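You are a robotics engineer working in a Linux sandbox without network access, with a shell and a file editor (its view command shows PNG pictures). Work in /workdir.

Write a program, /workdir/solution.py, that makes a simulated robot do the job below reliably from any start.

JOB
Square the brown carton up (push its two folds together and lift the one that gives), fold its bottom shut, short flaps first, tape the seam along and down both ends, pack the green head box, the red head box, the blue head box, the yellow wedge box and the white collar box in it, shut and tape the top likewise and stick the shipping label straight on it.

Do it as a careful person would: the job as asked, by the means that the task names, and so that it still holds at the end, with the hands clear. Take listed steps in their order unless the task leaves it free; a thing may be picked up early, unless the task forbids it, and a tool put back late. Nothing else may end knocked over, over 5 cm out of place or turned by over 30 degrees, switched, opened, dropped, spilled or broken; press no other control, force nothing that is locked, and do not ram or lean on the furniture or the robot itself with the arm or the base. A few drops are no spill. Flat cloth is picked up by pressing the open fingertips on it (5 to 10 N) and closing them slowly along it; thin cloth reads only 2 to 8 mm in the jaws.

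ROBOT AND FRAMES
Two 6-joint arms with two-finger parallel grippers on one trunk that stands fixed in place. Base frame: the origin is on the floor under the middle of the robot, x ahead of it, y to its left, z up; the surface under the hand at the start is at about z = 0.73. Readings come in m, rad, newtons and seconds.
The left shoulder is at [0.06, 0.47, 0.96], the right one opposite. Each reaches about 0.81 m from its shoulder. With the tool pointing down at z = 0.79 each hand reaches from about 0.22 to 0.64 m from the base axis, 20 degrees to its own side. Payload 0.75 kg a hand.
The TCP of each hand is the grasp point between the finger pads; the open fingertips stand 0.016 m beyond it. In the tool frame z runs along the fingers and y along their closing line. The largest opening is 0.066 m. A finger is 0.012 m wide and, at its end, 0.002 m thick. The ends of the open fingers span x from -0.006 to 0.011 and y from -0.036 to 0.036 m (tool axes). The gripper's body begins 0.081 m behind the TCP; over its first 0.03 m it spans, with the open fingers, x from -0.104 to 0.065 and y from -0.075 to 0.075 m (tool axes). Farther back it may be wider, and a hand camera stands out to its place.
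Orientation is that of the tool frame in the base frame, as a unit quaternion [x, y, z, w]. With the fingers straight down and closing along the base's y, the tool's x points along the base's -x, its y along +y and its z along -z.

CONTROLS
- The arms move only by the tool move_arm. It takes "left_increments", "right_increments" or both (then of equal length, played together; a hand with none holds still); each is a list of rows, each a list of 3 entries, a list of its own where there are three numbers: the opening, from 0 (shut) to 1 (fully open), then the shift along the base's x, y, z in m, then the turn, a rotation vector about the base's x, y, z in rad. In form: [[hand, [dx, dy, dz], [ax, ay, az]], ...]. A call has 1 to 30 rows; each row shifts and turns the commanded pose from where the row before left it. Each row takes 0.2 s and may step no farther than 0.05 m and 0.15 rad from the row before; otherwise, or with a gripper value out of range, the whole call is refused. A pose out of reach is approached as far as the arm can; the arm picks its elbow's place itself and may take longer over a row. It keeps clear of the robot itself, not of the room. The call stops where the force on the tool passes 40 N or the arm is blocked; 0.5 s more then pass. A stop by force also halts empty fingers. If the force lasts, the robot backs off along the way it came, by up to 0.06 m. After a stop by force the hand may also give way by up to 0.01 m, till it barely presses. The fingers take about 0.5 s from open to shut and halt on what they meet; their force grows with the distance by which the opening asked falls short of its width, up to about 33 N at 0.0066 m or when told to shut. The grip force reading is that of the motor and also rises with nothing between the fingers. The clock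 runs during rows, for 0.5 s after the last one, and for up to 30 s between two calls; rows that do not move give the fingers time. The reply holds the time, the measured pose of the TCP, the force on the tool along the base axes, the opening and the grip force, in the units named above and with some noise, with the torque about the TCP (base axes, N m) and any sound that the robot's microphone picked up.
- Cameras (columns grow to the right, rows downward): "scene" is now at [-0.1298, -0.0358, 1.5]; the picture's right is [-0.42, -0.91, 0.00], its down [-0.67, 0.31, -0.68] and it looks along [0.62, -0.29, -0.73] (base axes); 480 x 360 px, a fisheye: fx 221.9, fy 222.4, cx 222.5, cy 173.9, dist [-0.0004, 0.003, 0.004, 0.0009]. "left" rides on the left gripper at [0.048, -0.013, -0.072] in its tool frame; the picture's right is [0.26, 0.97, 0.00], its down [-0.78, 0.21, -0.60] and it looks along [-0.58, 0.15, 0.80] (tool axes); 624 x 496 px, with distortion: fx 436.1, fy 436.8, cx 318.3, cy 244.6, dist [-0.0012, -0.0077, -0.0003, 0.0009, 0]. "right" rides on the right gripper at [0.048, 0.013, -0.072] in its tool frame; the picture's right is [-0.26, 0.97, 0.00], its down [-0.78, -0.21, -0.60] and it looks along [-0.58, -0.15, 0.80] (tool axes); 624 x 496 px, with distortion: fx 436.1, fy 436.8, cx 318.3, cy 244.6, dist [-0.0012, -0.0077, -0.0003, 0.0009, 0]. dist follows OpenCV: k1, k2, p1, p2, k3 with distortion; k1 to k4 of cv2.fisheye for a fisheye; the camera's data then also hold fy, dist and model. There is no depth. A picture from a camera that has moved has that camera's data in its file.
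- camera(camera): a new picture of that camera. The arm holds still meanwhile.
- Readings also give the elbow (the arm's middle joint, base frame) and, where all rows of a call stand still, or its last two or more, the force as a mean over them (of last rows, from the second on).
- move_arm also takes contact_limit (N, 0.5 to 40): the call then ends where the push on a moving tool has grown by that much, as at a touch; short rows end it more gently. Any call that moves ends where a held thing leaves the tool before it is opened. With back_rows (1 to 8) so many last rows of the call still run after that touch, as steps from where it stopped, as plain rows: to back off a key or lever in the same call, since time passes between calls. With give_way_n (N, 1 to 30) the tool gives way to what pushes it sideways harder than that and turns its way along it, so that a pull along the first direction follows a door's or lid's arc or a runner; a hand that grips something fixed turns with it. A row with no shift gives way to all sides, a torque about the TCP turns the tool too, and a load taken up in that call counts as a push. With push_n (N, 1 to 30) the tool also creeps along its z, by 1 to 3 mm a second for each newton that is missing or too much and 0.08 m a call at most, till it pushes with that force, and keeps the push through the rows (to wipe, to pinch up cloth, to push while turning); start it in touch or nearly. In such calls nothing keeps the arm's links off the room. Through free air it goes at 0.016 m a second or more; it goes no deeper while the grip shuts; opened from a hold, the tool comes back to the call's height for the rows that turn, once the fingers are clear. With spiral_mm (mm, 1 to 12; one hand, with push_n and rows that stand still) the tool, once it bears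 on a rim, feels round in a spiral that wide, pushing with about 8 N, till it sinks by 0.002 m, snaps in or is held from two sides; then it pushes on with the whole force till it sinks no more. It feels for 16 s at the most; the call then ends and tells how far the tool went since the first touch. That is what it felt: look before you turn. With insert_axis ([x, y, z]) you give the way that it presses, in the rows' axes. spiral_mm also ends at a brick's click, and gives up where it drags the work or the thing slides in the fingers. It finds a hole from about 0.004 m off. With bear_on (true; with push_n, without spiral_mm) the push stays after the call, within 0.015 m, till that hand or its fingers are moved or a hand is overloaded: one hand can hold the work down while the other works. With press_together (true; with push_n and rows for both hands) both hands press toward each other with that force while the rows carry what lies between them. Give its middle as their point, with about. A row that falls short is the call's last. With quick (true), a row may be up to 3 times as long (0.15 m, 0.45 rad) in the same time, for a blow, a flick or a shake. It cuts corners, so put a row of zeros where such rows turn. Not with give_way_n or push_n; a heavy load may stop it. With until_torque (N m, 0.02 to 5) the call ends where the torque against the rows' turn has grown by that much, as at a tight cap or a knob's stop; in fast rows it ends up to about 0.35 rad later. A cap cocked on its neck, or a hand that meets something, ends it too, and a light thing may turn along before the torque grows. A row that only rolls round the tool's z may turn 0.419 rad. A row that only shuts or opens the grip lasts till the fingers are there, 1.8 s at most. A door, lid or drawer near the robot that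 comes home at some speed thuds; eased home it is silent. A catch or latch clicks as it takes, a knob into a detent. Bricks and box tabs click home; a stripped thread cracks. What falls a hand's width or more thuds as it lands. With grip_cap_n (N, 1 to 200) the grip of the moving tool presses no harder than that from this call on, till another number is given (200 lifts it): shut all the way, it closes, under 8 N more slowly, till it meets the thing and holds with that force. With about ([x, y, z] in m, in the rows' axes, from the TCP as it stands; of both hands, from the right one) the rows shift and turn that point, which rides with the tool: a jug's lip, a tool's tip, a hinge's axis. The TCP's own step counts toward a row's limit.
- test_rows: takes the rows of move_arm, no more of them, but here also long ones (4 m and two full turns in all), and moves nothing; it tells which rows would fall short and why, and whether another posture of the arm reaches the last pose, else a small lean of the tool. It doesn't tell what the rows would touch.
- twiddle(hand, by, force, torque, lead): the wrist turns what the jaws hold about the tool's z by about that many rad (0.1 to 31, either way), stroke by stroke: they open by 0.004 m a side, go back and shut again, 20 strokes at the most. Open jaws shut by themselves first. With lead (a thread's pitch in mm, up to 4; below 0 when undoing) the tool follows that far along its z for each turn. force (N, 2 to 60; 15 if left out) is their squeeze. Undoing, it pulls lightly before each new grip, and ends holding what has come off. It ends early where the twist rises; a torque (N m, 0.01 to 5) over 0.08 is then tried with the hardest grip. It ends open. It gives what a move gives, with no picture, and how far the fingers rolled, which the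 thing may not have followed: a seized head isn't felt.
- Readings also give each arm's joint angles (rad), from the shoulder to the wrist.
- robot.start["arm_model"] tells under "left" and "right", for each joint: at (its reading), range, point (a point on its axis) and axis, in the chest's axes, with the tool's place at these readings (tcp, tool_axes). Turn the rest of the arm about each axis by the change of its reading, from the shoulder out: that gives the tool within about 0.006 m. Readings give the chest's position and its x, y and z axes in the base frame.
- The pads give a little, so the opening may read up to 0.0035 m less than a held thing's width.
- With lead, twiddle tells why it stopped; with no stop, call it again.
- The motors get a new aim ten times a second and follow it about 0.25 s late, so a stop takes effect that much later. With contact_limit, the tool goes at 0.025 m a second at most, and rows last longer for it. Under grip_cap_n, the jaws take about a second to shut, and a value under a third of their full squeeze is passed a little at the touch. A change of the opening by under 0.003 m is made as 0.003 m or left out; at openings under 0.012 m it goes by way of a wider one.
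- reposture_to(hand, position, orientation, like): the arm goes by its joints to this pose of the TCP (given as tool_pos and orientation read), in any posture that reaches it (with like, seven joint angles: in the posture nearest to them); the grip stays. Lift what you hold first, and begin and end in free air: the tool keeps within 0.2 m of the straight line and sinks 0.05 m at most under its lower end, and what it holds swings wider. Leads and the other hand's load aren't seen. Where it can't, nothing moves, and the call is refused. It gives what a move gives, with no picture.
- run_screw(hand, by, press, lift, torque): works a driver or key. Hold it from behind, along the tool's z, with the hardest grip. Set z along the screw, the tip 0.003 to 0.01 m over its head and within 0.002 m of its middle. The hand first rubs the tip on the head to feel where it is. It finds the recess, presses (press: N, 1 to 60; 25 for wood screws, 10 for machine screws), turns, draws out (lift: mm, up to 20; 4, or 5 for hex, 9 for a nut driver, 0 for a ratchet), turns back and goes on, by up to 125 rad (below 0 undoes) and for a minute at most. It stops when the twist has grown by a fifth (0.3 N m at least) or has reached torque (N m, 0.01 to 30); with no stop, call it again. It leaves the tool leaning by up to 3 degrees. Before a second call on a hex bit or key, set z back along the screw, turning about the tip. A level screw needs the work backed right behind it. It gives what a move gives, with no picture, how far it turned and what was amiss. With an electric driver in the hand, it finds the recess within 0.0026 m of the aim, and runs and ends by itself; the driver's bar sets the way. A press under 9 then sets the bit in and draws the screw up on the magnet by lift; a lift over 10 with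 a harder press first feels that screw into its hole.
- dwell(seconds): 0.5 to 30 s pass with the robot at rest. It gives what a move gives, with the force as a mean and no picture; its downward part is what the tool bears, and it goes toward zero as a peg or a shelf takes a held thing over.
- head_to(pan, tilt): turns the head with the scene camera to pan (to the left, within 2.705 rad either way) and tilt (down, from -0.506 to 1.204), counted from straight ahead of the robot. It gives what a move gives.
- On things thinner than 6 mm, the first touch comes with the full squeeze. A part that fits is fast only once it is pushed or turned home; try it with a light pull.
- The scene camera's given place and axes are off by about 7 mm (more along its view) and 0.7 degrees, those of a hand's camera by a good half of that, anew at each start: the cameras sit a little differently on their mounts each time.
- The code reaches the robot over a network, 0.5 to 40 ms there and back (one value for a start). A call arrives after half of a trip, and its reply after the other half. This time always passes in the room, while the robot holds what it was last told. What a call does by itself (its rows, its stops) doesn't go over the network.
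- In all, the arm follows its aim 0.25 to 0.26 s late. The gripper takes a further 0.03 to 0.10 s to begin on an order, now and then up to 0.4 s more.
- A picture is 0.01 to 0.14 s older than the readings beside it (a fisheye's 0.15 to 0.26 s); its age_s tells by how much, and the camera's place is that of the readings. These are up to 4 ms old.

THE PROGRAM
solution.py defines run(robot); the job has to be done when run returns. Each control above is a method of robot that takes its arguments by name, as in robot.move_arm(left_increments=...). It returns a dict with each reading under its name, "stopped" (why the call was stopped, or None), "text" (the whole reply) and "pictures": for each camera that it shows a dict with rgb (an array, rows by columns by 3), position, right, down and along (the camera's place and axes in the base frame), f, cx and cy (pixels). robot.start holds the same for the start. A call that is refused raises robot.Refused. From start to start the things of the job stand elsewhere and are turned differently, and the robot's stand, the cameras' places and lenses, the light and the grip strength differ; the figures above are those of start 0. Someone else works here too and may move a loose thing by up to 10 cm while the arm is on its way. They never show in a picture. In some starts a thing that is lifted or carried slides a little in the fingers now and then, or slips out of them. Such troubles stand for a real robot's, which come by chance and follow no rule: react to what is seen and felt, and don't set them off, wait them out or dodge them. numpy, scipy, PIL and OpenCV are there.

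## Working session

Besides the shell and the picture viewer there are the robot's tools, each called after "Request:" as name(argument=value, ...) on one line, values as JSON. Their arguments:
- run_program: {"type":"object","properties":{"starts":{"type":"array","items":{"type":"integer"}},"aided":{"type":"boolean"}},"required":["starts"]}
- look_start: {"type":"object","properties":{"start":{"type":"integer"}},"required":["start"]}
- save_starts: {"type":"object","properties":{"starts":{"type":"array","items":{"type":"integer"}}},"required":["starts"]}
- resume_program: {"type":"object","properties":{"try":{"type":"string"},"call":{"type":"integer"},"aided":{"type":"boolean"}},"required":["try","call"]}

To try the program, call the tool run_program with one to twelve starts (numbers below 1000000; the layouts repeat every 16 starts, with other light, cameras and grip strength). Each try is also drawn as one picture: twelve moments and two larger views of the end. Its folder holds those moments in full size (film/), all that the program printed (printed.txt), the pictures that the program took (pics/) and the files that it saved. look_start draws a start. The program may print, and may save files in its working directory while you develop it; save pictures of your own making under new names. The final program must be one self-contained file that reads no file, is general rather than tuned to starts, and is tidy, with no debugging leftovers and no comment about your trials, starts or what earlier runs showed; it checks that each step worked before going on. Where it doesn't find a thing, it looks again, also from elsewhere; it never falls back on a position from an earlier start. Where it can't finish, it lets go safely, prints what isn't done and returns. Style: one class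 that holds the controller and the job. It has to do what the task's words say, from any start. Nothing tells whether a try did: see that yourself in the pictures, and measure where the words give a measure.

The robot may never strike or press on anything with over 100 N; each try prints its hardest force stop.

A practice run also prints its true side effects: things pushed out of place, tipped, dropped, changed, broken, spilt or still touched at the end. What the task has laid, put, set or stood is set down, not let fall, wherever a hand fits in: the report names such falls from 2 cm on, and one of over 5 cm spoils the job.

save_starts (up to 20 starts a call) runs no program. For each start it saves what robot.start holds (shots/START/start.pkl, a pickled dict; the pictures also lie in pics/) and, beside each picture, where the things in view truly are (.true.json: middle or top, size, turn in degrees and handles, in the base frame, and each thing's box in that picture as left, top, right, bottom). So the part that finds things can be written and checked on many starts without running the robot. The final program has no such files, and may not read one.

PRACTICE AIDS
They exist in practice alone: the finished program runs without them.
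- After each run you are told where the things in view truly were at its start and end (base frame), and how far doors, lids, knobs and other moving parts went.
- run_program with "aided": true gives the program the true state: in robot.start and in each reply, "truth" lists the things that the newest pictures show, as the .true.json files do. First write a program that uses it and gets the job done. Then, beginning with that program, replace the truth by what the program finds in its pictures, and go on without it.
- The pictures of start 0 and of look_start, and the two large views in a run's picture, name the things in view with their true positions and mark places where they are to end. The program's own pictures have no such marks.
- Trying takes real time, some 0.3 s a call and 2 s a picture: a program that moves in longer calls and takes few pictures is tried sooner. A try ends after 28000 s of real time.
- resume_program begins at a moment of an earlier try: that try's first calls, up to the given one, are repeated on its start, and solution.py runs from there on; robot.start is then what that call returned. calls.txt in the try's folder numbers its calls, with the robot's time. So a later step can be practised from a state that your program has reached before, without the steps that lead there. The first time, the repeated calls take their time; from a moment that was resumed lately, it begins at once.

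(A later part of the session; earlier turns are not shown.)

```bash
cd /workdir && cat src/80_tape.py; awk '$1>=485 && $1<=625' runs/100_start95/printed.txt | cut -c1-230 | head -60; grep -n "^TAPING\|^PACKING\|^FOLDING\|^NUDGING\|^SQUARING" -A1 src/*.py
```

```text
    # Taping. The gun hangs nose down from the right hand and goes from right to left.

    def hold_gun(self, in_hand):
        self.in_hand, self.contact['right'] = in_hand, apply(in_hand, ROLLER)
        self.load['right'] = np.column_stack([apply(in_hand, GUN_BALLS[:, :3]), GUN_BALLS[:, 3]])
        self.weight['right'] = (apply(in_hand, (.1, .01, 0)), 5.)

    @staticmethod
    def gun_arc(place):
        """The tool's poses as the gun, with its nose on the table, swings in the fingers till it leans on the hand."""
        gun = flat(place, TABLE + GUN_HEIGHT)
        nose, axes = apply(gun, (.24, 0, -GUN_HEIGHT)), (gun @ GUN_GRIP)[:3, :3]
        arm = apply(gun, GUN_GRIP[:3, 3]) - nose
        return [pose(nose + rotation(gun[:3, 1] * a) @ arm, axes) for a in np.linspace(0, math.radians(GUN_SWING + 4), 6)]

    def gun_place(self, place):
        """The place, turned a little about the grip if the wrist cannot turn that far."""
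        trials = [np.r_[place[:2] + ((rz(place[2]) - rz(place[2] + turn)) @ GUN_GRIP[:3, 3])[:2], place[2] + turn]
                  for turn in (0, 4, -4, 8, -8, 12)]
        return max(trials, key=lambda trial: min(self.ease('right', self.gun_arc(trial)), .06))

    def take_gun(self):
        for _ in range(6):
            expected = self.places['gun']
            self.grip['right'] = 1.
            self.go('right', eye_at('right', apply(flat(expected), (.09, 0, GUN_HEIGHT)), .24, aim(expected[2])))
            if not self.refind(self.look('right'), 'gun'):
                self.seek('gun')
            if np.linalg.norm((self.places['gun'] - expected) / (.02, .02, 12)) > 1:
                continue
            grasp, *arc = self.gun_arc(self.gun_place(self.places['gun']))
            self.grip['right'] = .7
            self.go('right', shifted(grasp, UP * .07))
            self.settle('right', tries=2)
            if not self.move({'right': grasp}, speed=.08):
                self.settle('right', tries=3)
                self.jaws('right', 0, rows=6, grip_cap_n=16)
                if .017 < self.width('right') < .028:
                    self.held['right'] = 'gun', self.places.pop('gun')
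                    self.gun_home = self.held['right'][1] if self.gun_home is None else self.gun_home
                    self.hold_gun(GUN_HELD)
                    REP('gripped')
                    self.glide({'right': arc}, speed=.05)
                    self.jaws('right', 0, grip_cap_n=200)
                    REP('swung')
                    self.glide({'right': shifted(arc[-1], UP * .03)})
                    return
                self.jaws('right', .045, grip_cap_n=200)
            self.glide({'right': shifted(grasp, UP * .07)})
        raise RuntimeError('the tape gun could not be picked up')

    def lay_gun(self):
        """Lays the gun back where it was found; while the carton is yet to be turned over, out of its way."""
        place = self.gun_place(self.gun_home if self.packed else GUN_REST)
        arc = self.gun_arc(place)[::-1]
        self.go('right', shifted(arc[0], UP * .03), room=.015)
        self.settle('right', within=.004, tries=1)
        self.glide({'right': arc}, speed=.06)
        REP('laid')
        self.contact['right'] = TIP
        self.let_go('right', .05)
        self.places['gun'] = place
        self.glide({'right': shifted(arc[-1], UP * .07)})

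    def see_gun(self):
        """Measures how the gun sits in the hand, and in the same views where the carton stands."""
        def in_hand(x):
            return nudged(self.in_hand @ pose(GUN_GRIP[:3, 3]), x) @ pose(-GUN_GRIP[:3, 3])

        def model(x):
            return gun_layers(tool @ in_hand(x))

        views, tool = [self.look('scene'), self.look('left')], self.tool('right')
        gun = gun_layers(tool @ self.in_hand)[1][1]
        self.see_carton(doubt=.012, corner=1, flaps=2 * (self.upper[0] < 80), views=[hidden(view, gun, 12) for view in views])
        views = [hidden(view, self.layers('carton', self.places['carton'])[0][1]) for view in views]
        x = search(views, model, np.zeros(6), (.015, 0, 0, 0, .12, .09), 3)
        self.hold_gun(in_hand(fit(views, model, x, (.01, .002, .003, .01, .06, .05))[0]))

    def veer(self):
        """How far both hands turn at the left end to make up for the carton's heading, as they have little reach to spare."""
        return np.clip(TAPING[2] + 1 - self.places['carton'][2], 0, 7)

    def roller(self, x, z, lean=0, push=0 * UP):
        """The tool's pose that has the roller on the seam's line, a little askew if the arm needs that.

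        The gun's nose leans along the way.
        """
        y = np.interp(x, (-.084, .108), (.002, -.005))  # the tape's pull draws the roller aside
        axes = rz(np.interp(x, (.108, .133), (0, self.veer()))) @ ry(-lean) @ np.column_stack([-UP, -X, Y])
        trials = [self.rim() @ tip_at((x, y, z), rz(skew) @ axes, ROLLER) @ inverse(self.in_hand)
                  for skew in (0, -2, 2, -4, 4, -6)]
        return max(trials, key=lambda frame: min(self.ease('right', [frame], push=push), .01))

    def roll(self, *stops, push=0 * UP, speed=.04, wait=0):
        """Takes the roller through stops; tells whether tape was heard to come off the roll."""
        before = self.sounds.count('rip')
        self.glide({'right': [self.roller(*stop, push) for stop in stops]}, speed=speed, push={'right': push}, wait=wait)
        REP(f'{stops[-1]} {np.linalg.norm(push):.0f}')
        return self.sounds.count('rip') > before

    def dab(self, stop, way, forces=(9, 12, 13)):
        """Presses the roller on, harder each time, till the tape takes."""
        return any(self.roll(stop, push=way * force, speed=.03, wait=3) for force in forces)

    def pressing(self, x, y, directions, veer=0):
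        """The pose of the left fingertips on the long flaps, in the first direction that the arm can take."""
        trials = [self.rim() @ tip_at((x, y, .004), rz(veer) @ aim(*direction)) for direction in directions]
        return max(trials, key=lambda frame: min(self.ease('left', [shifted(frame, UP * .04)]),
                                                 self.ease('left', [frame], push=-UP * 17), .02))

    def tape(self):
        """Lays a strip up the right end, along the seam and down the left end, and notes where it took."""
        self.grip['left'] = 1.
        self.go('right', self.roller(-.155, .045, -8))
        self.go('left', shifted(self.pressing(*ON_BOTH_FLAPS), UP * .086))
        self.see_gun()
        along = self.rim()[:3, 0]
        both_flaps, far_flap = self.pressing(*ON_BOTH_FLAPS), self.pressing(*ON_FAR_FLAP, self.veer())
        self.glide({'left': shifted(both_flaps, UP * .066)})
        self.settle('left', tries=2)
        self.glide({'left': both_flaps}, speed=.04, push={'left': -UP * 16})
        require(self.miss('left')[2] > -.016, 'the flaps cannot be pressed shut')
        self.roll((-.146, .02, -8), (-.144, -.045, -8), speed=.08)
        self.settle('right')
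        self.sounds = ''
        took = [any(self.dab((-.126, z, -6), along) for z in (-.039, -.033))]
        took.append(any([self.dab((-.126, z, -6), along) for z in (-.022, -.008)]))
        self.roll((-.127, .008, -5), push=along * 4, speed=.03)
        self.roll((-.12, .026, -3), (-.084, .026, 2))
        self.settle('right')
        took.append(self.dab((-.084, .016, 2), -UP))
        took.append(self.roll((-.06, .016, 6), (-.01, .016, 6), push=-UP * 8))
        self.glide({'left': shifted(both_flaps, UP * .026)}, speed=.04)
        self.grip['left'] = .013 / JAW
        self.glide({'left': [shifted(both_flaps, UP * .036 + along * .03), shifted(far_flap, UP * .031)]})
        self.settle('left', tries=2)
        self.move({'left': far_flap}, speed=.04, push={'left': -UP * 16})
        require(self.reply['left_wrist_force'][2] > 8, 'the carton cannot be held down')
        took.append(self.roll((.07, .016, 6), (.108, .016, 0), push=-UP * 8))
        self.roll((.122, .021, -18), (.133, .01, -38), (.136, -.006, -57))
        down = []
        for z in -.006, -.017, -.029:
            self.roll((.135, z, -57))
            self.settle('right', within=.003, tries=2)
            down.append(self.dab((.127, z, -57), -along, (8, 11)))
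            self.roll((.135, z, -57))
        took.append(sum(down) > 1)
        print('#took', took, down, 'snap' in self.sounds)
        self.roll((.15, -.042, -45), (.15, .04, -20), speed=.05)
        self.upper[:], self.taped = 90, self.taped | took
        self.move({'right': self.roller(.11, .13, -10)}, speed=.06)
        self.grip['left'] = .4
        self.move({'left': shifted(far_flap, UP * .035 - far_flap[:3, 2] * .02)})
486 {'left': 45, 'right': 45} L(246 -76 858) e(22 8 -4) F(-0 -1 -1) w0 R(306 -61 854) e(-9 -3 -9) F(3 2 -0) w0 | true(277 -69 780 h95 c87 t0) t[68 96 62 89] err(-7 -2 -0 h4) est c90 [53 92 53 92]
488 see 0.87 true(277 -69 780 h95 c87 t0) t[53 96 53 89] err(-3 -6 0 h-0) est c90 [53 92 53 92]
491 see 0.82 true(277 -69 780 h95 c87 t0) t[53 96 53 89] err(-3 3 0 h-1) est c90 [53 92 55 92]
491 see 0.82 true(277 -69 780 h95 c87 t0) t[53 96 53 89] err(-3 3 0 h-1) est c90 [53 92 55 92]
491 see 0.82 true(277 -69 780 h95 c87 t0) t[53 96 53 89] err(-3 3 0 h-1) est c90 [53 92 53 92]
499 see 0.87 true(300 -226 780 h101 c87 t0) t[53 96 53 89] err(-4 -2 0 h-0) est c90 [53 92 53 92]
501 refind gun right True 339 -652 1 err -8,-1,-0
506 gripped L(267 -95 814) e(0 2 -2) F(2 -2 -1) w66 R(392 -652 737) e(-1 -0 -2) F(0 1 4) w22 | roller(-498 -187 -69) psi-90 ax(-0 -0 100) est-true(2 23 -85) held(44 -3 -5 a-0 -10 1)
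508 swung L(267 -95 815) e(0 2 -1) F(1 -2 -2) w66 R(434 -654 833) e(-1 -3 -1) F(1 -1 -6) w22 | roller(-502 -207 -69) psi-22 ax(-7 -39 92) est-true(-5 2 11) held(44 -3 19 a0 -33 -1)
513 see 0.88 true(300 -226 780 h101 c87 t0) t[53 96 53 89] err(-4 -0 0 h-1) est c90 [51 92 54 92]
513 see gun roller(-154 -19 53) psi-8 ax(1 100 5) est-true(15 -7 -3) held(55 2 29 a0 -34 -0) in hand -6 -0 -4 1 -37 5
517 (-0.144, -0.045, -8) 0 L(286 -151 836) e(2 6 4) F(-5 14 29) w65 R(344 -370 964) e(2 3 5) F(-0 -1 -2) w22 | roller(-156 13 -34) psi-14 ax(3 97 22) est-true(15 -10 -6) held(56 2 27 a1 -33 -1)
520 (-0.126, -0.039, -6) 9 L(286 -151 836) e(2 6 4) F(-4 13 30) w65 R(337 -354 963) e(-3 7 -1) F(1 -4 -6) w22 | roller(-127 19 -35) psi-11 ax(2 97 24) est-true(16 -9 -5) held(56 6 27 a1 -34 -2)
521 (-0.126, -0.039, -6) 12 L(286 -151 836) e(2 6 4) F(-4 13 29) w65 R(336 -351 964) e(-4 10 -1) F(1 -6 -7) w23 | roller(-127 17 -35) psi-13 ax(2 97 23) est-true(22 -7 -4) held(56 7 27 a-0 -34 -4)
522 (-0.126, -0.039, -6) 13 L(286 -151 836) e(2 6 4) F(-4 12 28) w65 R(336 -347 965) e(-4 14 -0) F(1 -6 -6) w23 | roller(-128 16 -35) psi-14 ax(1 97 23) est-true(29 -6 -3) held(56 7 28 a-1 -35 -7)
523 (-0.126, -0.033, -6) 9 L(286 -151 836) e(2 6 4) F(-4 11 28) w65 R(335 -348 972) e(-5 13 1) F(1 -2 -7) w23 | roller(-127 17 -28) psi-13 ax(2 97 23) est-true(28 -7 -3) held(55 6 27 a-1 -34 -5)
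524 (-0.126, -0.033, -6) 12 L(286 -151 836) e(2 6 4) F(-3 12 29) w65 R(335 -348 972) e(-5 13 1) F(1 -5 -7) w23 | roller(-127 18 -28) psi-14 ax(-3 97 22) est-true(27 -7 -3) held(55 6 27 a1 -35 -6)
525 (-0.126, -0.033, -6) 13 L(286 -151 836) e(2 6 4) F(-4 12 28) w65 R(335 -348 973) e(-5 13 2) F(1 -7 -7) w23 | roller(-128 17 -27) psi-14 ax(0 97 23) est-true(28 -7 -3) held(55 7 28 a-0 -34 -6)
526 (-0.126, -0.022, -6) 9 L(286 -151 836) e(2 6 4) F(-3 10 27) w65 R(335 -349 982) e(-5 12 0) F(1 -2 -7) w23 | roller(-129 18 -18) psi-14 ax(-0 97 22) est-true(28 -8 -2) held(54 5 27 a0 -35 -6)
527 (-0.126, -0.022, -6) 12 L(286 -151 836) e(2 6 4) F(-5 12 28) w65 R(334 -349 983) e(-5 12 1) F(2 -6 -8) w23 | roller(-128 18 -17) psi-14 ax(-3 97 22) est-true(27 -7 -3) held(54 6 27 a1 -35 -6)
528 (-0.126, -0.022, -6) 13 L(286 -151 836) e(2 6 4) F(-4 10 28) w65 R(334 -348 983) e(-5 13 1) F(2 -6 -5) w23 | roller(-128 18 -17) psi-14 ax(-2 97 22) est-true(28 -7 -3) held(55 6 27 a1 -35 -7)
529 (-0.126, -0.008, -6) 9 L(286 -152 836) e(2 5 4) F(-3 10 28) w65 R(335 -347 996) e(-5 14 0) F(1 -2 -6) w23 | roller(-127 18 -4) psi-14 ax(-3 97 22) est-true(28 -6 -2) held(54 5 27 a1 -35 -6)
530 (-0.126, -0.008, -6) 12 L(286 -152 836) e(3 6 4) F(-4 12 27) w65 R(334 -347 996) e(-5 13 1) F(1 -4 -8) w23 | roller(-128 18 -4) psi-14 ax(-2 97 23) est-true(28 -6 -2) held(54 6 27 a1 -35 -6)
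531 (-0.126, -0.008, -6) 13 L(286 -152 836) e(3 6 4) F(-4 11 26) w65 R(334 -347 997) e(-6 14 1) F(2 -5 -6) w23 | roller(-127 18 -3) psi-14 ax(-2 97 23) est-true(28 -6 -3) held(55 7 27 a1 -35 -7)
532 (-0.127, 0.008, -5) 4 L(286 -152 836) e(3 5 4) F(-2 10 26) w66 R(337 -358 1011) e(-3 7 -0) F(-0 1 -7) w22 | roller(-126 14 9) psi-9 ax(2 98 21) est-true(14 -4 -0) held(52 4 27 a0 -35 -1)
533 (-0.084, 0.026, 2) 0 L(286 -152 836) e(3 5 4) F(-3 10 28) w66 R(337 -347 1026) e(-0 -3 -0) F(-2 -2 -6) w22 | roller(-103 13 25) psi-4 ax(2 98 21) est-true(17 -6 1) held(51 3 27 a-0 -35 -1)
535 (-0.084, 0.016, 2) 9 L(286 -152 835) e(3 5 3) F(-2 8 26) w66 R(339 -344 1021) e(2 -0 4) F(2 0 15) w22 | roller(-102 19 19) psi-5 ax(-5 97 24) est-true(18 -16 1) held(50 1 26 a3 -33 -2)
536 (-0.084, 0.016, 2) 12 L(286 -152 835) e(3 5 3) F(-2 7 26) w66 R(339 -345 1021) e(2 -1 4) F(2 -0 18) w22 | roller(-102 18 19) psi-4 ax(-2 97 24) est-true(16 -17 1) held(50 1 26 a2 -32 -1)
537 (-0.084, 0.016, 2) 13 L(286 -152 835) e(3 5 3) F(-3 8 25) w66 R(339 -345 1021) e(2 -1 4) F(3 0 18) w22 | roller(-99 17 19) psi-4 ax(-1 97 24) est-true(14 -16 1) held(50 1 26 a1 -32 0)
538 (-0.01, 0.016, 6) 8 L(286 -152 835) e(3 5 3) F(-3 11 28) w66 R(330 -287 1015) e(2 -5 2) F(0 -4 7) w22 | roller(-29 33 19) psi1 ax(5 94 34) est-true(13 -30 -2) held(52 3 26 a-2 -27 1)
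547 see 0.83 true(324 -237 780 h89 c88 t0) t[53 96 53 89] err(-4 -4 -0 h1) est c90 [51 92 54 92]
554 see 0.81 true(324 -237 780 h89 c88 t0) t[53 96 53 89] err(-4 -2 -0 h0) est c90 [51 92 54 92]
557 laid L(294 549 1033) e(-0 0 -0) F(1 0 -0) w17 R(389 -534 759) e(17 -1 20) F(-7 3 36) w22 | roller(-256 -250 -69) psi90 ax(0 -0 100) est-true(-34 22 -76) held(47 -1 17 a-2 -13 -1)
561 see 0.81 true(400 -158 780 h0 c90 t0) t[? ? ? ?] err(-80 -81 0 h90) est c90 [51 92 54 92]
565 see 0.79 true(324 -237 780 h89 c88 t0) t[53 96 53 89] err(-1 2 0 h-0) est c90 [54 92 54 92]
565 see 0.79 true(324 -237 780 h89 c88 t0) t[53 96 53 89] err(-1 2 0 h-0) est c90 [54 92 54 92]
565 see 0.79 true(324 -237 780 h89 c88 t0) t[53 96 53 89] err(-1 2 0 h-0) est c90 [53 92 53 92]
567 refind gun right True 337 -552 21 err -7,-2,0
572 gripped L(283 -30 916) e(-1 -3 2) F(-1 2 0) w66 R(386 -534 738) e(-1 -1 -1) F(0 0 2) w22 | roller(-256 -250 -69) psi90 ax(0 -0 100) est-true(-10 21 -85) held(45 -0 -4 a0 -10 -1)
578 see 0.81 true(324 -237 780 h89 c88 t0) t[53 96 53 89] err(-4 -1 0 h-0) est c90 [53 92 53 92]
583 see 0.81 true(400 -158 780 h0 c90 t0) t[? ? ? ?] err(-80 -81 0 h90) est c90 [53 92 53 92]
586 see 0.79 true(324 -237 780 h89 c88 t0) t[53 96 53 89] err(-1 2 0 h-0) est c90 [54 92 54 92]
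586 see 0.79 true(324 -237 780 h89 c88 t0) t[53 96 53 89] err(-1 2 0 h-0) est c90 [54 92 54 92]
586 see 0.79 true(324 -237 780 h89 c88 t0) t[53 96 53 89] err(-1 2 0 h-0) est c90 [53 92 53 92]
589 refind gun right True 349 -574 23 err -8,-2,0
592 gripped L(282 -31 917) e(-2 -3 3) F(-2 2 1) w66 R(399 -553 739) e(0 0 0) F(2 0 3) w22 | roller(-270 -261 -69) psi90 ax(0 -0 100) est-true(-8 20 -82) held(46 -1 -3 a-0 -10 0)
594 swung L(282 -31 917) e(-2 -4 3) F(-1 2 0) w66 R(440 -538 835) e(3 -2 2) F(1 -0 -6) w22 | roller(-256 -291 -55) psi39 ax(21 -40 89) est-true(-8 8 0) held(40 -1 -8 a1 -37 -1)
600 see 0.82 true(324 -237 780 h89 c88 t0) t[53 96 53 89] err(-3 -1 -0 h-1) est c90 [52 92 54 92]
600 see gun roller(-152 -4 47) psi-8 ax(-5 100 -2) est-true(-3 2 -5) held(50 3 1 a3 -38 -1) in hand -10 -0 1 0 -28 0
604 (-0.144, -0.045, -8) 0 L(320 -165 836) e(-2 3 4) F(-5 11 29) w65 R(335 -389 969) e(2 1 5) F(0 -0 -2) w22 | roller(-140 -0 -36) psi-8 ax(1 100 -2) est-true(-3 4 -5) held(49 3 0 a0 -39 -1)
608 (-0.126, -0.039, -6) 9 L(320 -165 836) e(-2 3 4) F(-5 11 28) w65 R(332 -374 974) e(-1 4 3) F(-1 -9 -5) w23 | roller(-127 7 -33) psi-9 ax(-4 100 -0) est-true(11 1 -2) held(49 5 -1 a2 -38 -6)
609 (-0.126, -0.022, -6) 9 L(320 -165 836) e(-2 3 4) F(-4 10 27) w65 R(331 -372 990) e(-2 6 2) F(2 -5 -8) w23 | roller(-127 8 -17) psi-10 ax(-7 100 0) est-true(12 1 -2) held(49 6 -1 a3 -39 -7)
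610 (-0.126, -0.022, -6) 12 L(320 -165 836) e(-2 3 4) F(-4 10 29) w65 R(331 -369 991) e(-2 8 4) F(0 -7 -7) w24 | roller(-125 5 -16) psi-11 ax(-2 100 -2) est-true(15 5 -2) held(48 7 -1 a-0 -40 -7)
611 (-0.126, -0.022, -6) 13 L(320 -165 836) e(-2 3 4) F(-4 11 29) w65 R(331 -369 992) e(-2 9 4) F(1 -8 -6) w24 | roller(-127 8 -15) psi-11 ax(-7 100 0) est-true(19 2 -1) held(48 7 -1 a2 -39 -9)
612 (-0.126, -0.008, -6) 9 L(320 -165 836) e(-2 3 4) F(-3 10 27) w65 R(332 -368 1005) e(-2 10 3) F(1 -3 -8) w24 | roller(-126 5 -2) psi-11 ax(-2 100 -2) est-true(20 5 -2) held(49 7 -1 a-1 -39 -9)
613 (-0.127, 0.008, -5) 4 L(320 -165 836) e(-2 3 4) F(-3 10 27) w65 R(332 -378 1020) e(-2 4 3) F(-0 -0 -6) w22 | roller(-121 1 12) psi-6 ax(-4 100 -3) est-true(4 7 -1) held(46 5 -0 a2 -40 -4)
614 (-0.084, 0.026, 2) 0 L(320 -165 836) e(-2 3 4) F(-3 10 27) w65 R(333 -364 1033) e(-0 -3 1) F(-1 -2 -6) w22 | roller(-92 1 27) psi-1 ax(-5 100 -4) est-true(5 5 -0) held(46 3 -1 a3 -40 -4)
616 (-0.084, 0.016, 2) 9 L(320 -166 836) e(-2 2 4) F(-3 9 26) w65 R(334 -362 1023) e(0 -0 1) F(0 -1 12) w22 | roller(-88 3 16) psi0 ax(-2 100 -2) est-true(4 2 1) held(44 2 -1 a1 -39 -2)
617 (-0.01, 0.016, 6) 8 L(320 -166 836) e(-2 2 4) F(-4 10 26) w65 R(338 -304 1018) e(1 -4 -0) F(-1 -3 6) w22 | roller(-13 -4 16) psi6 ax(11 99 -0) est-true(-2 5 -1) held(45 3 -2 a-5 -38 1)
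623 see 0.79 true(324 -238 780 h90 c88 t0) t[90 96 90 90] err(-4 -2 0 h1) est c90 [52 92 54 92]
src/30_vis.py:253:SQUARING, FOLDING = np.array([[.335, -.145, 92], [.33, -.075, 98]])
src/30_vis.py:254:TAPING, PACKING = np.array([[.297, -.23, 103], [.297, -.075, 92]])
src/30_vis.py-255-OPEN_CARTON = bounds(flat(PACKING), [slab((LENGTH, .28, .16), UP * .08)])
--
src/30_vis.py:265:NUDGING = ('right', 28, 0), ('right', 22, 0), ('left', 50, 0), ('left', 50, 12), ('left', 48, 20)  # tilt and lean
src/30_vis.py-266-BRACING = (-3, 20, 45, 90), (0, 5.5, 6, 0)  # a flap's angle, and the force that then keeps the empty carton in place
src/30_vis.py:267:PACKING_TILT = 20
src/30_vis.py-268-GRIP_HEIGHTS = {'green': .022, 'red': .022, 'blue': .031, 'yellow': .022, 'white': .022}
```

```bash
cd /workdir && sed -n '500,512p' runs/100_start95/calls.txt | cut -c1-300; ls runs/100_start95 | head -30; ls runs/100_start95/pics | head -5; cat tmp/gunrow.py; for r in 098 099 100; do grep -H "see gun" runs/${r}_*/printed.txt | sed -E 's/runs\/([0-9]+)_start([0-9]+)\/printed.txt:/\1_\2 /; s/see gun roller\([^)]*\) psi[-0-9]*//' | cut -c1-120; done
```

```text
500 887.3 s move_arm
501 887.3 s camera
502 890.1 s move_arm
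503 890.9 s move_arm
504 892.4 s move_arm
505 893.1 s move_arm
506 896.0 s move_arm
507 898.8 s move_arm
508 900.3 s move_arm
509 901.3 s move_arm
510 908.4 s move_arm
511 911.8 s move_arm
512 911.9 s camera
calls.txt
film
film.png
log.pkl
pics
printed.txt
solution.py
state_127.pkl
state_147.pkl
state_157.pkl
state_261.pkl
state_271.pkl
state_281.pkl
state_29.pkl
state_327.pkl
state_339.pkl
state_355.pkl
state_374.pkl
state_390.pkl
state_407.pkl
state_425.pkl
state_443.pkl
state_491.pkl
state_499.pkl
state_509.pkl
state_565.pkl
state_587.pkl
state_595.pkl
state_636.pkl
state_645.pkl
000_left.json
000_left.png
000_right.json
000_right.png
000_scene.json
import sys; sys.path.insert(0,'/workdir/dev')
from h import *
import re
for d in sorted(sum((glob.glob(f'/workdir/runs/{a}*') for a in sys.argv[1:]),[])):
    run=os.path.basename(d); txt=open(d+'/printed.txt').read()
    if '#took' not in txt: continue
    L={c[0]:c for c in load(run)}
    for part in txt.split('see gun')[1:]:
        part=part.split('\n==')[0]; o=[]; g=0
        for key in ('-0.144, -0.045','-0.126, -0.039','-0.126, -0.008','-0.127, 0.008','-0.084, 0.026','-0.084, 0.016','-0.01, 0.016','0.108, 0.016','0.136, -0.006','0.127, -0.006','0.127, -0.029'):
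            m=re.findall(rf'^(\d+) \({key}.*roller\((\S+) (\S+) (\S+)\).*held\((\S+) .* a\S+ (\S+) (\S+)\)',part,re.M)
            if m: n,x,y,z,hx,a,b=m[-1]; o.append(f'{y}/{a[1:]}'+(f' x{x}' if key=='-0.084, 0.016' else '')+(f' z{z}' if key in('-0.126, -0.039','0.127, -0.029') else '')); g=L[int(n)][3]['right_grip_force']
        t=re.search('#took (.*)',part); print(run[1:].replace('start',''),f'g{g:.0f}',*o,'|',t and re.sub('[^TF]','',t[1]),'snaps',part.count('snap'))
098_48 235  ax(-1 100 -4) est-true(2 4 -3) held(52 -1 -0 a0 -39 -1) in hand -5 0 0 -0 -28 -0
098_48 468  ax(-10 100 -0) est-true(1 2 -3) held(47 -1 -3 a1 -37 -1) in hand -10 0 -2 -0 -27 -0
098_48 511  ax(-3 100 -2) est-true(2 5 -2) held(40 -1 -3 a2 -37 1) in hand -15 0 -2 1 -27 1
098_49 452  ax(1 100 3) est-true(7 5 -8) held(49 -1 -4 a1 -35 -0) in hand -13 0 -4 1 -24 2
098_49 732  ax(-5 100 -3) est-true(6 4 -8) held(50 -1 -2 a2 -39 -1) in hand -13 0 -2 1 -28 2
098_53 258  ax(-2 100 -5) est-true(5 5 2) held(48 3 -3 a1 -40 -1) in hand -5 -0 -2 0 -29 2
098_53 498  ax(-10 99 -5) est-true(3 5 -0) held(50 2 -1 a1 -40 -1) in hand -4 -0 -2 0 -29 1
098_54 287  ax(3 100 -5) est-true(-2 6 -0) held(47 3 5 a-1 -40 1) in hand -7 0 1 -0 -30 0
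098_56 433  ax(-5 100 4) est-true(4 -1 -2) held(46 -0 -6 a-1 -39 -0) in hand -10 0 -2 0 -29 0
098_56 689  ax(-13 99 3) est-true(9 -2 4) held(45 -0 -7 a0 -39 -1) in hand -6 0 -2 0 -29 1
098_56 737  ax(0 100 7) est-true(4 -1 -1) held(40 -0 -8 a-1 -38 4) in hand -15 -1 -3 1 -28 5
098_56 819  ax(-8 100 3) est-true(5 -1 3) held(49 -1 -6 a-2 -39 -1) in hand -2 0 -2 -0 -29 -0
098_56 861  ax(-4 100 7) est-true(4 -4 -2) held(46 -1 -7 a1 -38 3) in hand -10 -1 -2 1 -29 4
098_58 408  ax(-10 99 7) est-true(6 3 1) held(49 -3 -6 a1 -37 -1) in hand -4 0 -3 0 -26 -0
098_58 450  ax(-5 100 4) est-true(5 5 1) held(47 -3 -6 a-1 -37 2) in hand -6 -0 -2 1 -26 2
098_58 693  ax(-14 99 7) est-true(6 3 1) held(48 -3 -7 a0 -36 -1) in hand -5 0 -4 0 -26 0
098_60 315  ax(-2 100 0) est-true(2 -3 -4) held(43 -3 -7 a0 -37 -0) in hand -15 -0 -1 0 -27 -1
098_60 551  ax(-7 100 2) est-true(3 -2 -4) held(48 -3 -9 a1 -36 -1) in hand -10 -0 -3 0 -25 -1
098_62 275  ax(3 100 -3) est-true(2 -2 0) held(49 -0 -9 a-2 -38 -0) in hand -4 -0 -3 -0 -28 -0
099_64 240  ax(-3 100 -2) est-true(2 5 -3) held(50 -1 -2 a1 -38 -1) in hand -7 -0 -2 0 -28 0
099_64 470  ax(-6 100 -2) est-true(1 4 -3) held(49 -1 -3 a2 -38 -1) in hand -9 1 -3 0 -27 -0
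099_65 284  ax(1 100 -4) est-true(6 5 -9) held(51 -1 -2 a-0 -39 0) in hand -11 0 -1 0 -28 2
099_65 653  ax(-0 100 -3) est-true(6 2 -8) held(44 -1 -2 a-0 -38 -0) in hand -18 -0 -1 0 -28 1
099_67 267  ax(3 100 -3) est-true(-6 6 2) held(50 3 3 a-1 -38 0) in hand -2 -0 1 -0 -28 -1
099_67 492  ax(-3 100 0) est-true(-4 6 2) held(47 3 1 a2 -37 -1) in hand -5 -0 -2 -0 -27 -0
099_68 281  ax(-4 100 -0) est-true(5 8 -6) held(51 -3 4 a2 -36 -1) in hand -9 -0 -1 0 -26 1
099_68 324  ax(1 100 0) est-true(7 9 -5) held(47 -3 3 a2 -36 5) in hand -12 -1 -3 2 -26 7
099_71 265  ax(1 100 -5) est-true(-1 2 -4) held(52 -1 -2 a-1 -40 0) in hand -6 -1 -1 -0 -30 -0
099_71 489  ax(-0 100 -3) est-true(-1 1 -3) held(50 -0 -2 a-0 -39 -0) in hand -7 -0 -2 -0 -29 -0
099_73 238  ax(1 100 3) est-true(10 7 -1) held(49 -1 -1 a-1 -34 -0) in hand -6 0 -3 1 -24 2
099_73 274  ax(-4 100 -9) est-true(8 9 -2) held(43 -1 -1 a-0 -38 1) in hand -13 0 -4 1 -27 3
099_73 344  ax(-0 100 -2) est-true(10 8 -1) held(50 -1 -1 a0 -38 -1) in hand -5 -0 -4 1 -27 2
099_73 573  ax(2 100 -3) est-true(8 9 -2) held(48 -1 1 a-1 -39 -0) in hand -7 0 -3 0 -28 1
099_75 283  ax(0 100 -2) est-true(2 -0 -3) held(50 -5 -5 a-0 -38 1) in hand -7 -0 -3 -0 -28 -0
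099_75 515  ax(-1 100 -2) est-true(1 0 -3) held(48 -3 -5 a0 -38 0) in hand -9 0 -3 -0 -29 -0
100_80 227  ax(-5 100 0) est-true(3 3 -3) held(46 -0 -3 a2 -37 -1) in hand -10 -0 -2 0 -27 1
100_80 453  ax(-0 100 -3) est-true(1 3 -3) held(47 0 -2 a0 -38 -0) in hand -9 1 -1 -0 -27 -0
100_81 255  ax(-2 100 -2) est-true(3 3 -5) held(51 -1 -3 a1 -38 -1) in hand -8 -1 -3 0 -28 1
100_81 475  ax(-3 100 -2) est-true(1 2 -5) held(52 -0 -4 a2 -37 -1) in hand -8 -1 -4 0 -27 0
100_82 260  ax(0 100 0) est-true(8 -5 -1) held(51 -7 -13 a-1 -36 -0) in hand -3 0 -2 -0 -26 -0
100_82 304  ax(6 100 -0) est-true(8 -7 -3) held(48 -6 -15 a-1 -34 8) in hand -10 -2 -4 2 -25 8
100_82 391  ax(2 100 -3) est-true(8 -5 -1) held(47 -7 -9 a-2 -38 -0) in hand -8 1 -1 0 -28 -1
100_82 648  ax(2 100 0) est-true(7 -3 -1) held(52 -6 -12 a-2 -37 0) in hand -2 0 -3 0 -26 -0
100_84 242  ax(2 100 -2) est-true(2 11 -7) held(51 -3 5 a-1 -37 1) in hand -10 -0 -1 1 -27 1
100_84 287  ax(7 100 0) est-true(3 10 -6) held(46 -2 3 a-0 -36 7) in hand -14 -3 -2 2 -26 8
100_84 376  ax(-6 100 -0) est-true(4 7 -8) held(51 -3 5 a3 -38 -0) in hand -11 -0 -1 0 -27 1
100_84 419  ax(-3 100 2) est-true(5 7 -7) held(46 -4 3 a5 -37 3) in hand -15 -2 -2 2 -26 5
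100_84 654  ax(-2 100 -0) est-true(2 6 -6) held(49 -3 3 a2 -36 0) in hand -11 -1 -2 1 -26 1
100_85 286  ax(-3 100 0) est-true(3 4 0) held(51 3 -4 a1 -37 -1) in hand -3 1 -4 1 -27 1
100_85 504  ax(1 100 -3) est-true(5 7 1) held(50 3 -3 a-1 -38 -0) in hand -4 1 -3 0 -27 1
100_86 275  ax(-1 100 -2) est-true(1 5 -1) held(50 3 3 a0 -38 -1) in hand -5 0 0 -0 -28 1
100_86 312  ax(5 100 -2) est-true(-2 7 -1) held(42 3 4 a-2 -38 3) in hand -13 -0 1 0 -28 2
100_86 560  ax(-3 100 -4) est-true(-1 5 0) held(48 3 4 a2 -38 -0) in hand -6 0 1 0 -29 1
100_88 324  ax(-2 100 -3) est-true(7 -1 3) held(49 -0 -6 a0 -39 -1) in hand -3 1 -1 0 -28 1
100_92 278  ax(-4 100 0) est-true(2 -3 -5) held(50 -3 -8 a1 -37 -1) in hand -9 -0 -2 0 -27 -1
100_92 500  ax(1 100 0) est-true(1 -2 -5) held(49 -2 -9 a-1 -36 -0) in hand -10 0 -3 0 -26 -0
100_93 246  ax(0 100 2) est-true(1 -5 -3) held(49 -3 -13 a-1 -36 -1) in hand -8 -1 -2 -0 -25 -1
100_93 541  ax(-1 100 2) est-true(4 -7 -3) held(49 -2 -14 a1 -35 -1) in hand -7 -0 -3 -0 -25 -0
100_94 285  ax(1 100 -2) est-true(2 -2 0) held(50 -0 -11 a-1 -37 -1) in hand -4 0 -3 -0 -26 -0
100_94 513  ax(-0 100 -3) est-true(3 -4 1) held(50 0 -9 a-1 -38 -1) in hand -4 0 -3 -0 -28 -0
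100_95 286  ax(-0 100 -3) est-true(-3 6 -6) held(49 1 2 a0 -38 -1) in hand -11 -1 -0 0 -28 -1
100_95 513  ax(1 100 5) est-true(15 -7 -3) held(55 2 29 a0 -34 -0) in hand -6 -0 -4 1 -37 5
100_95 600  ax(-5 100 -2) est-true(-3 2 -5) held(50 3 1 a3 -38 -1) in hand -10 -0 1 0 -28 0
100_95 650  ax(-1 100 0) est-true(-2 4 -4) held(48 2 -1 a1 -37 -0) in hand -11 -0 -1 0 -27 0
```

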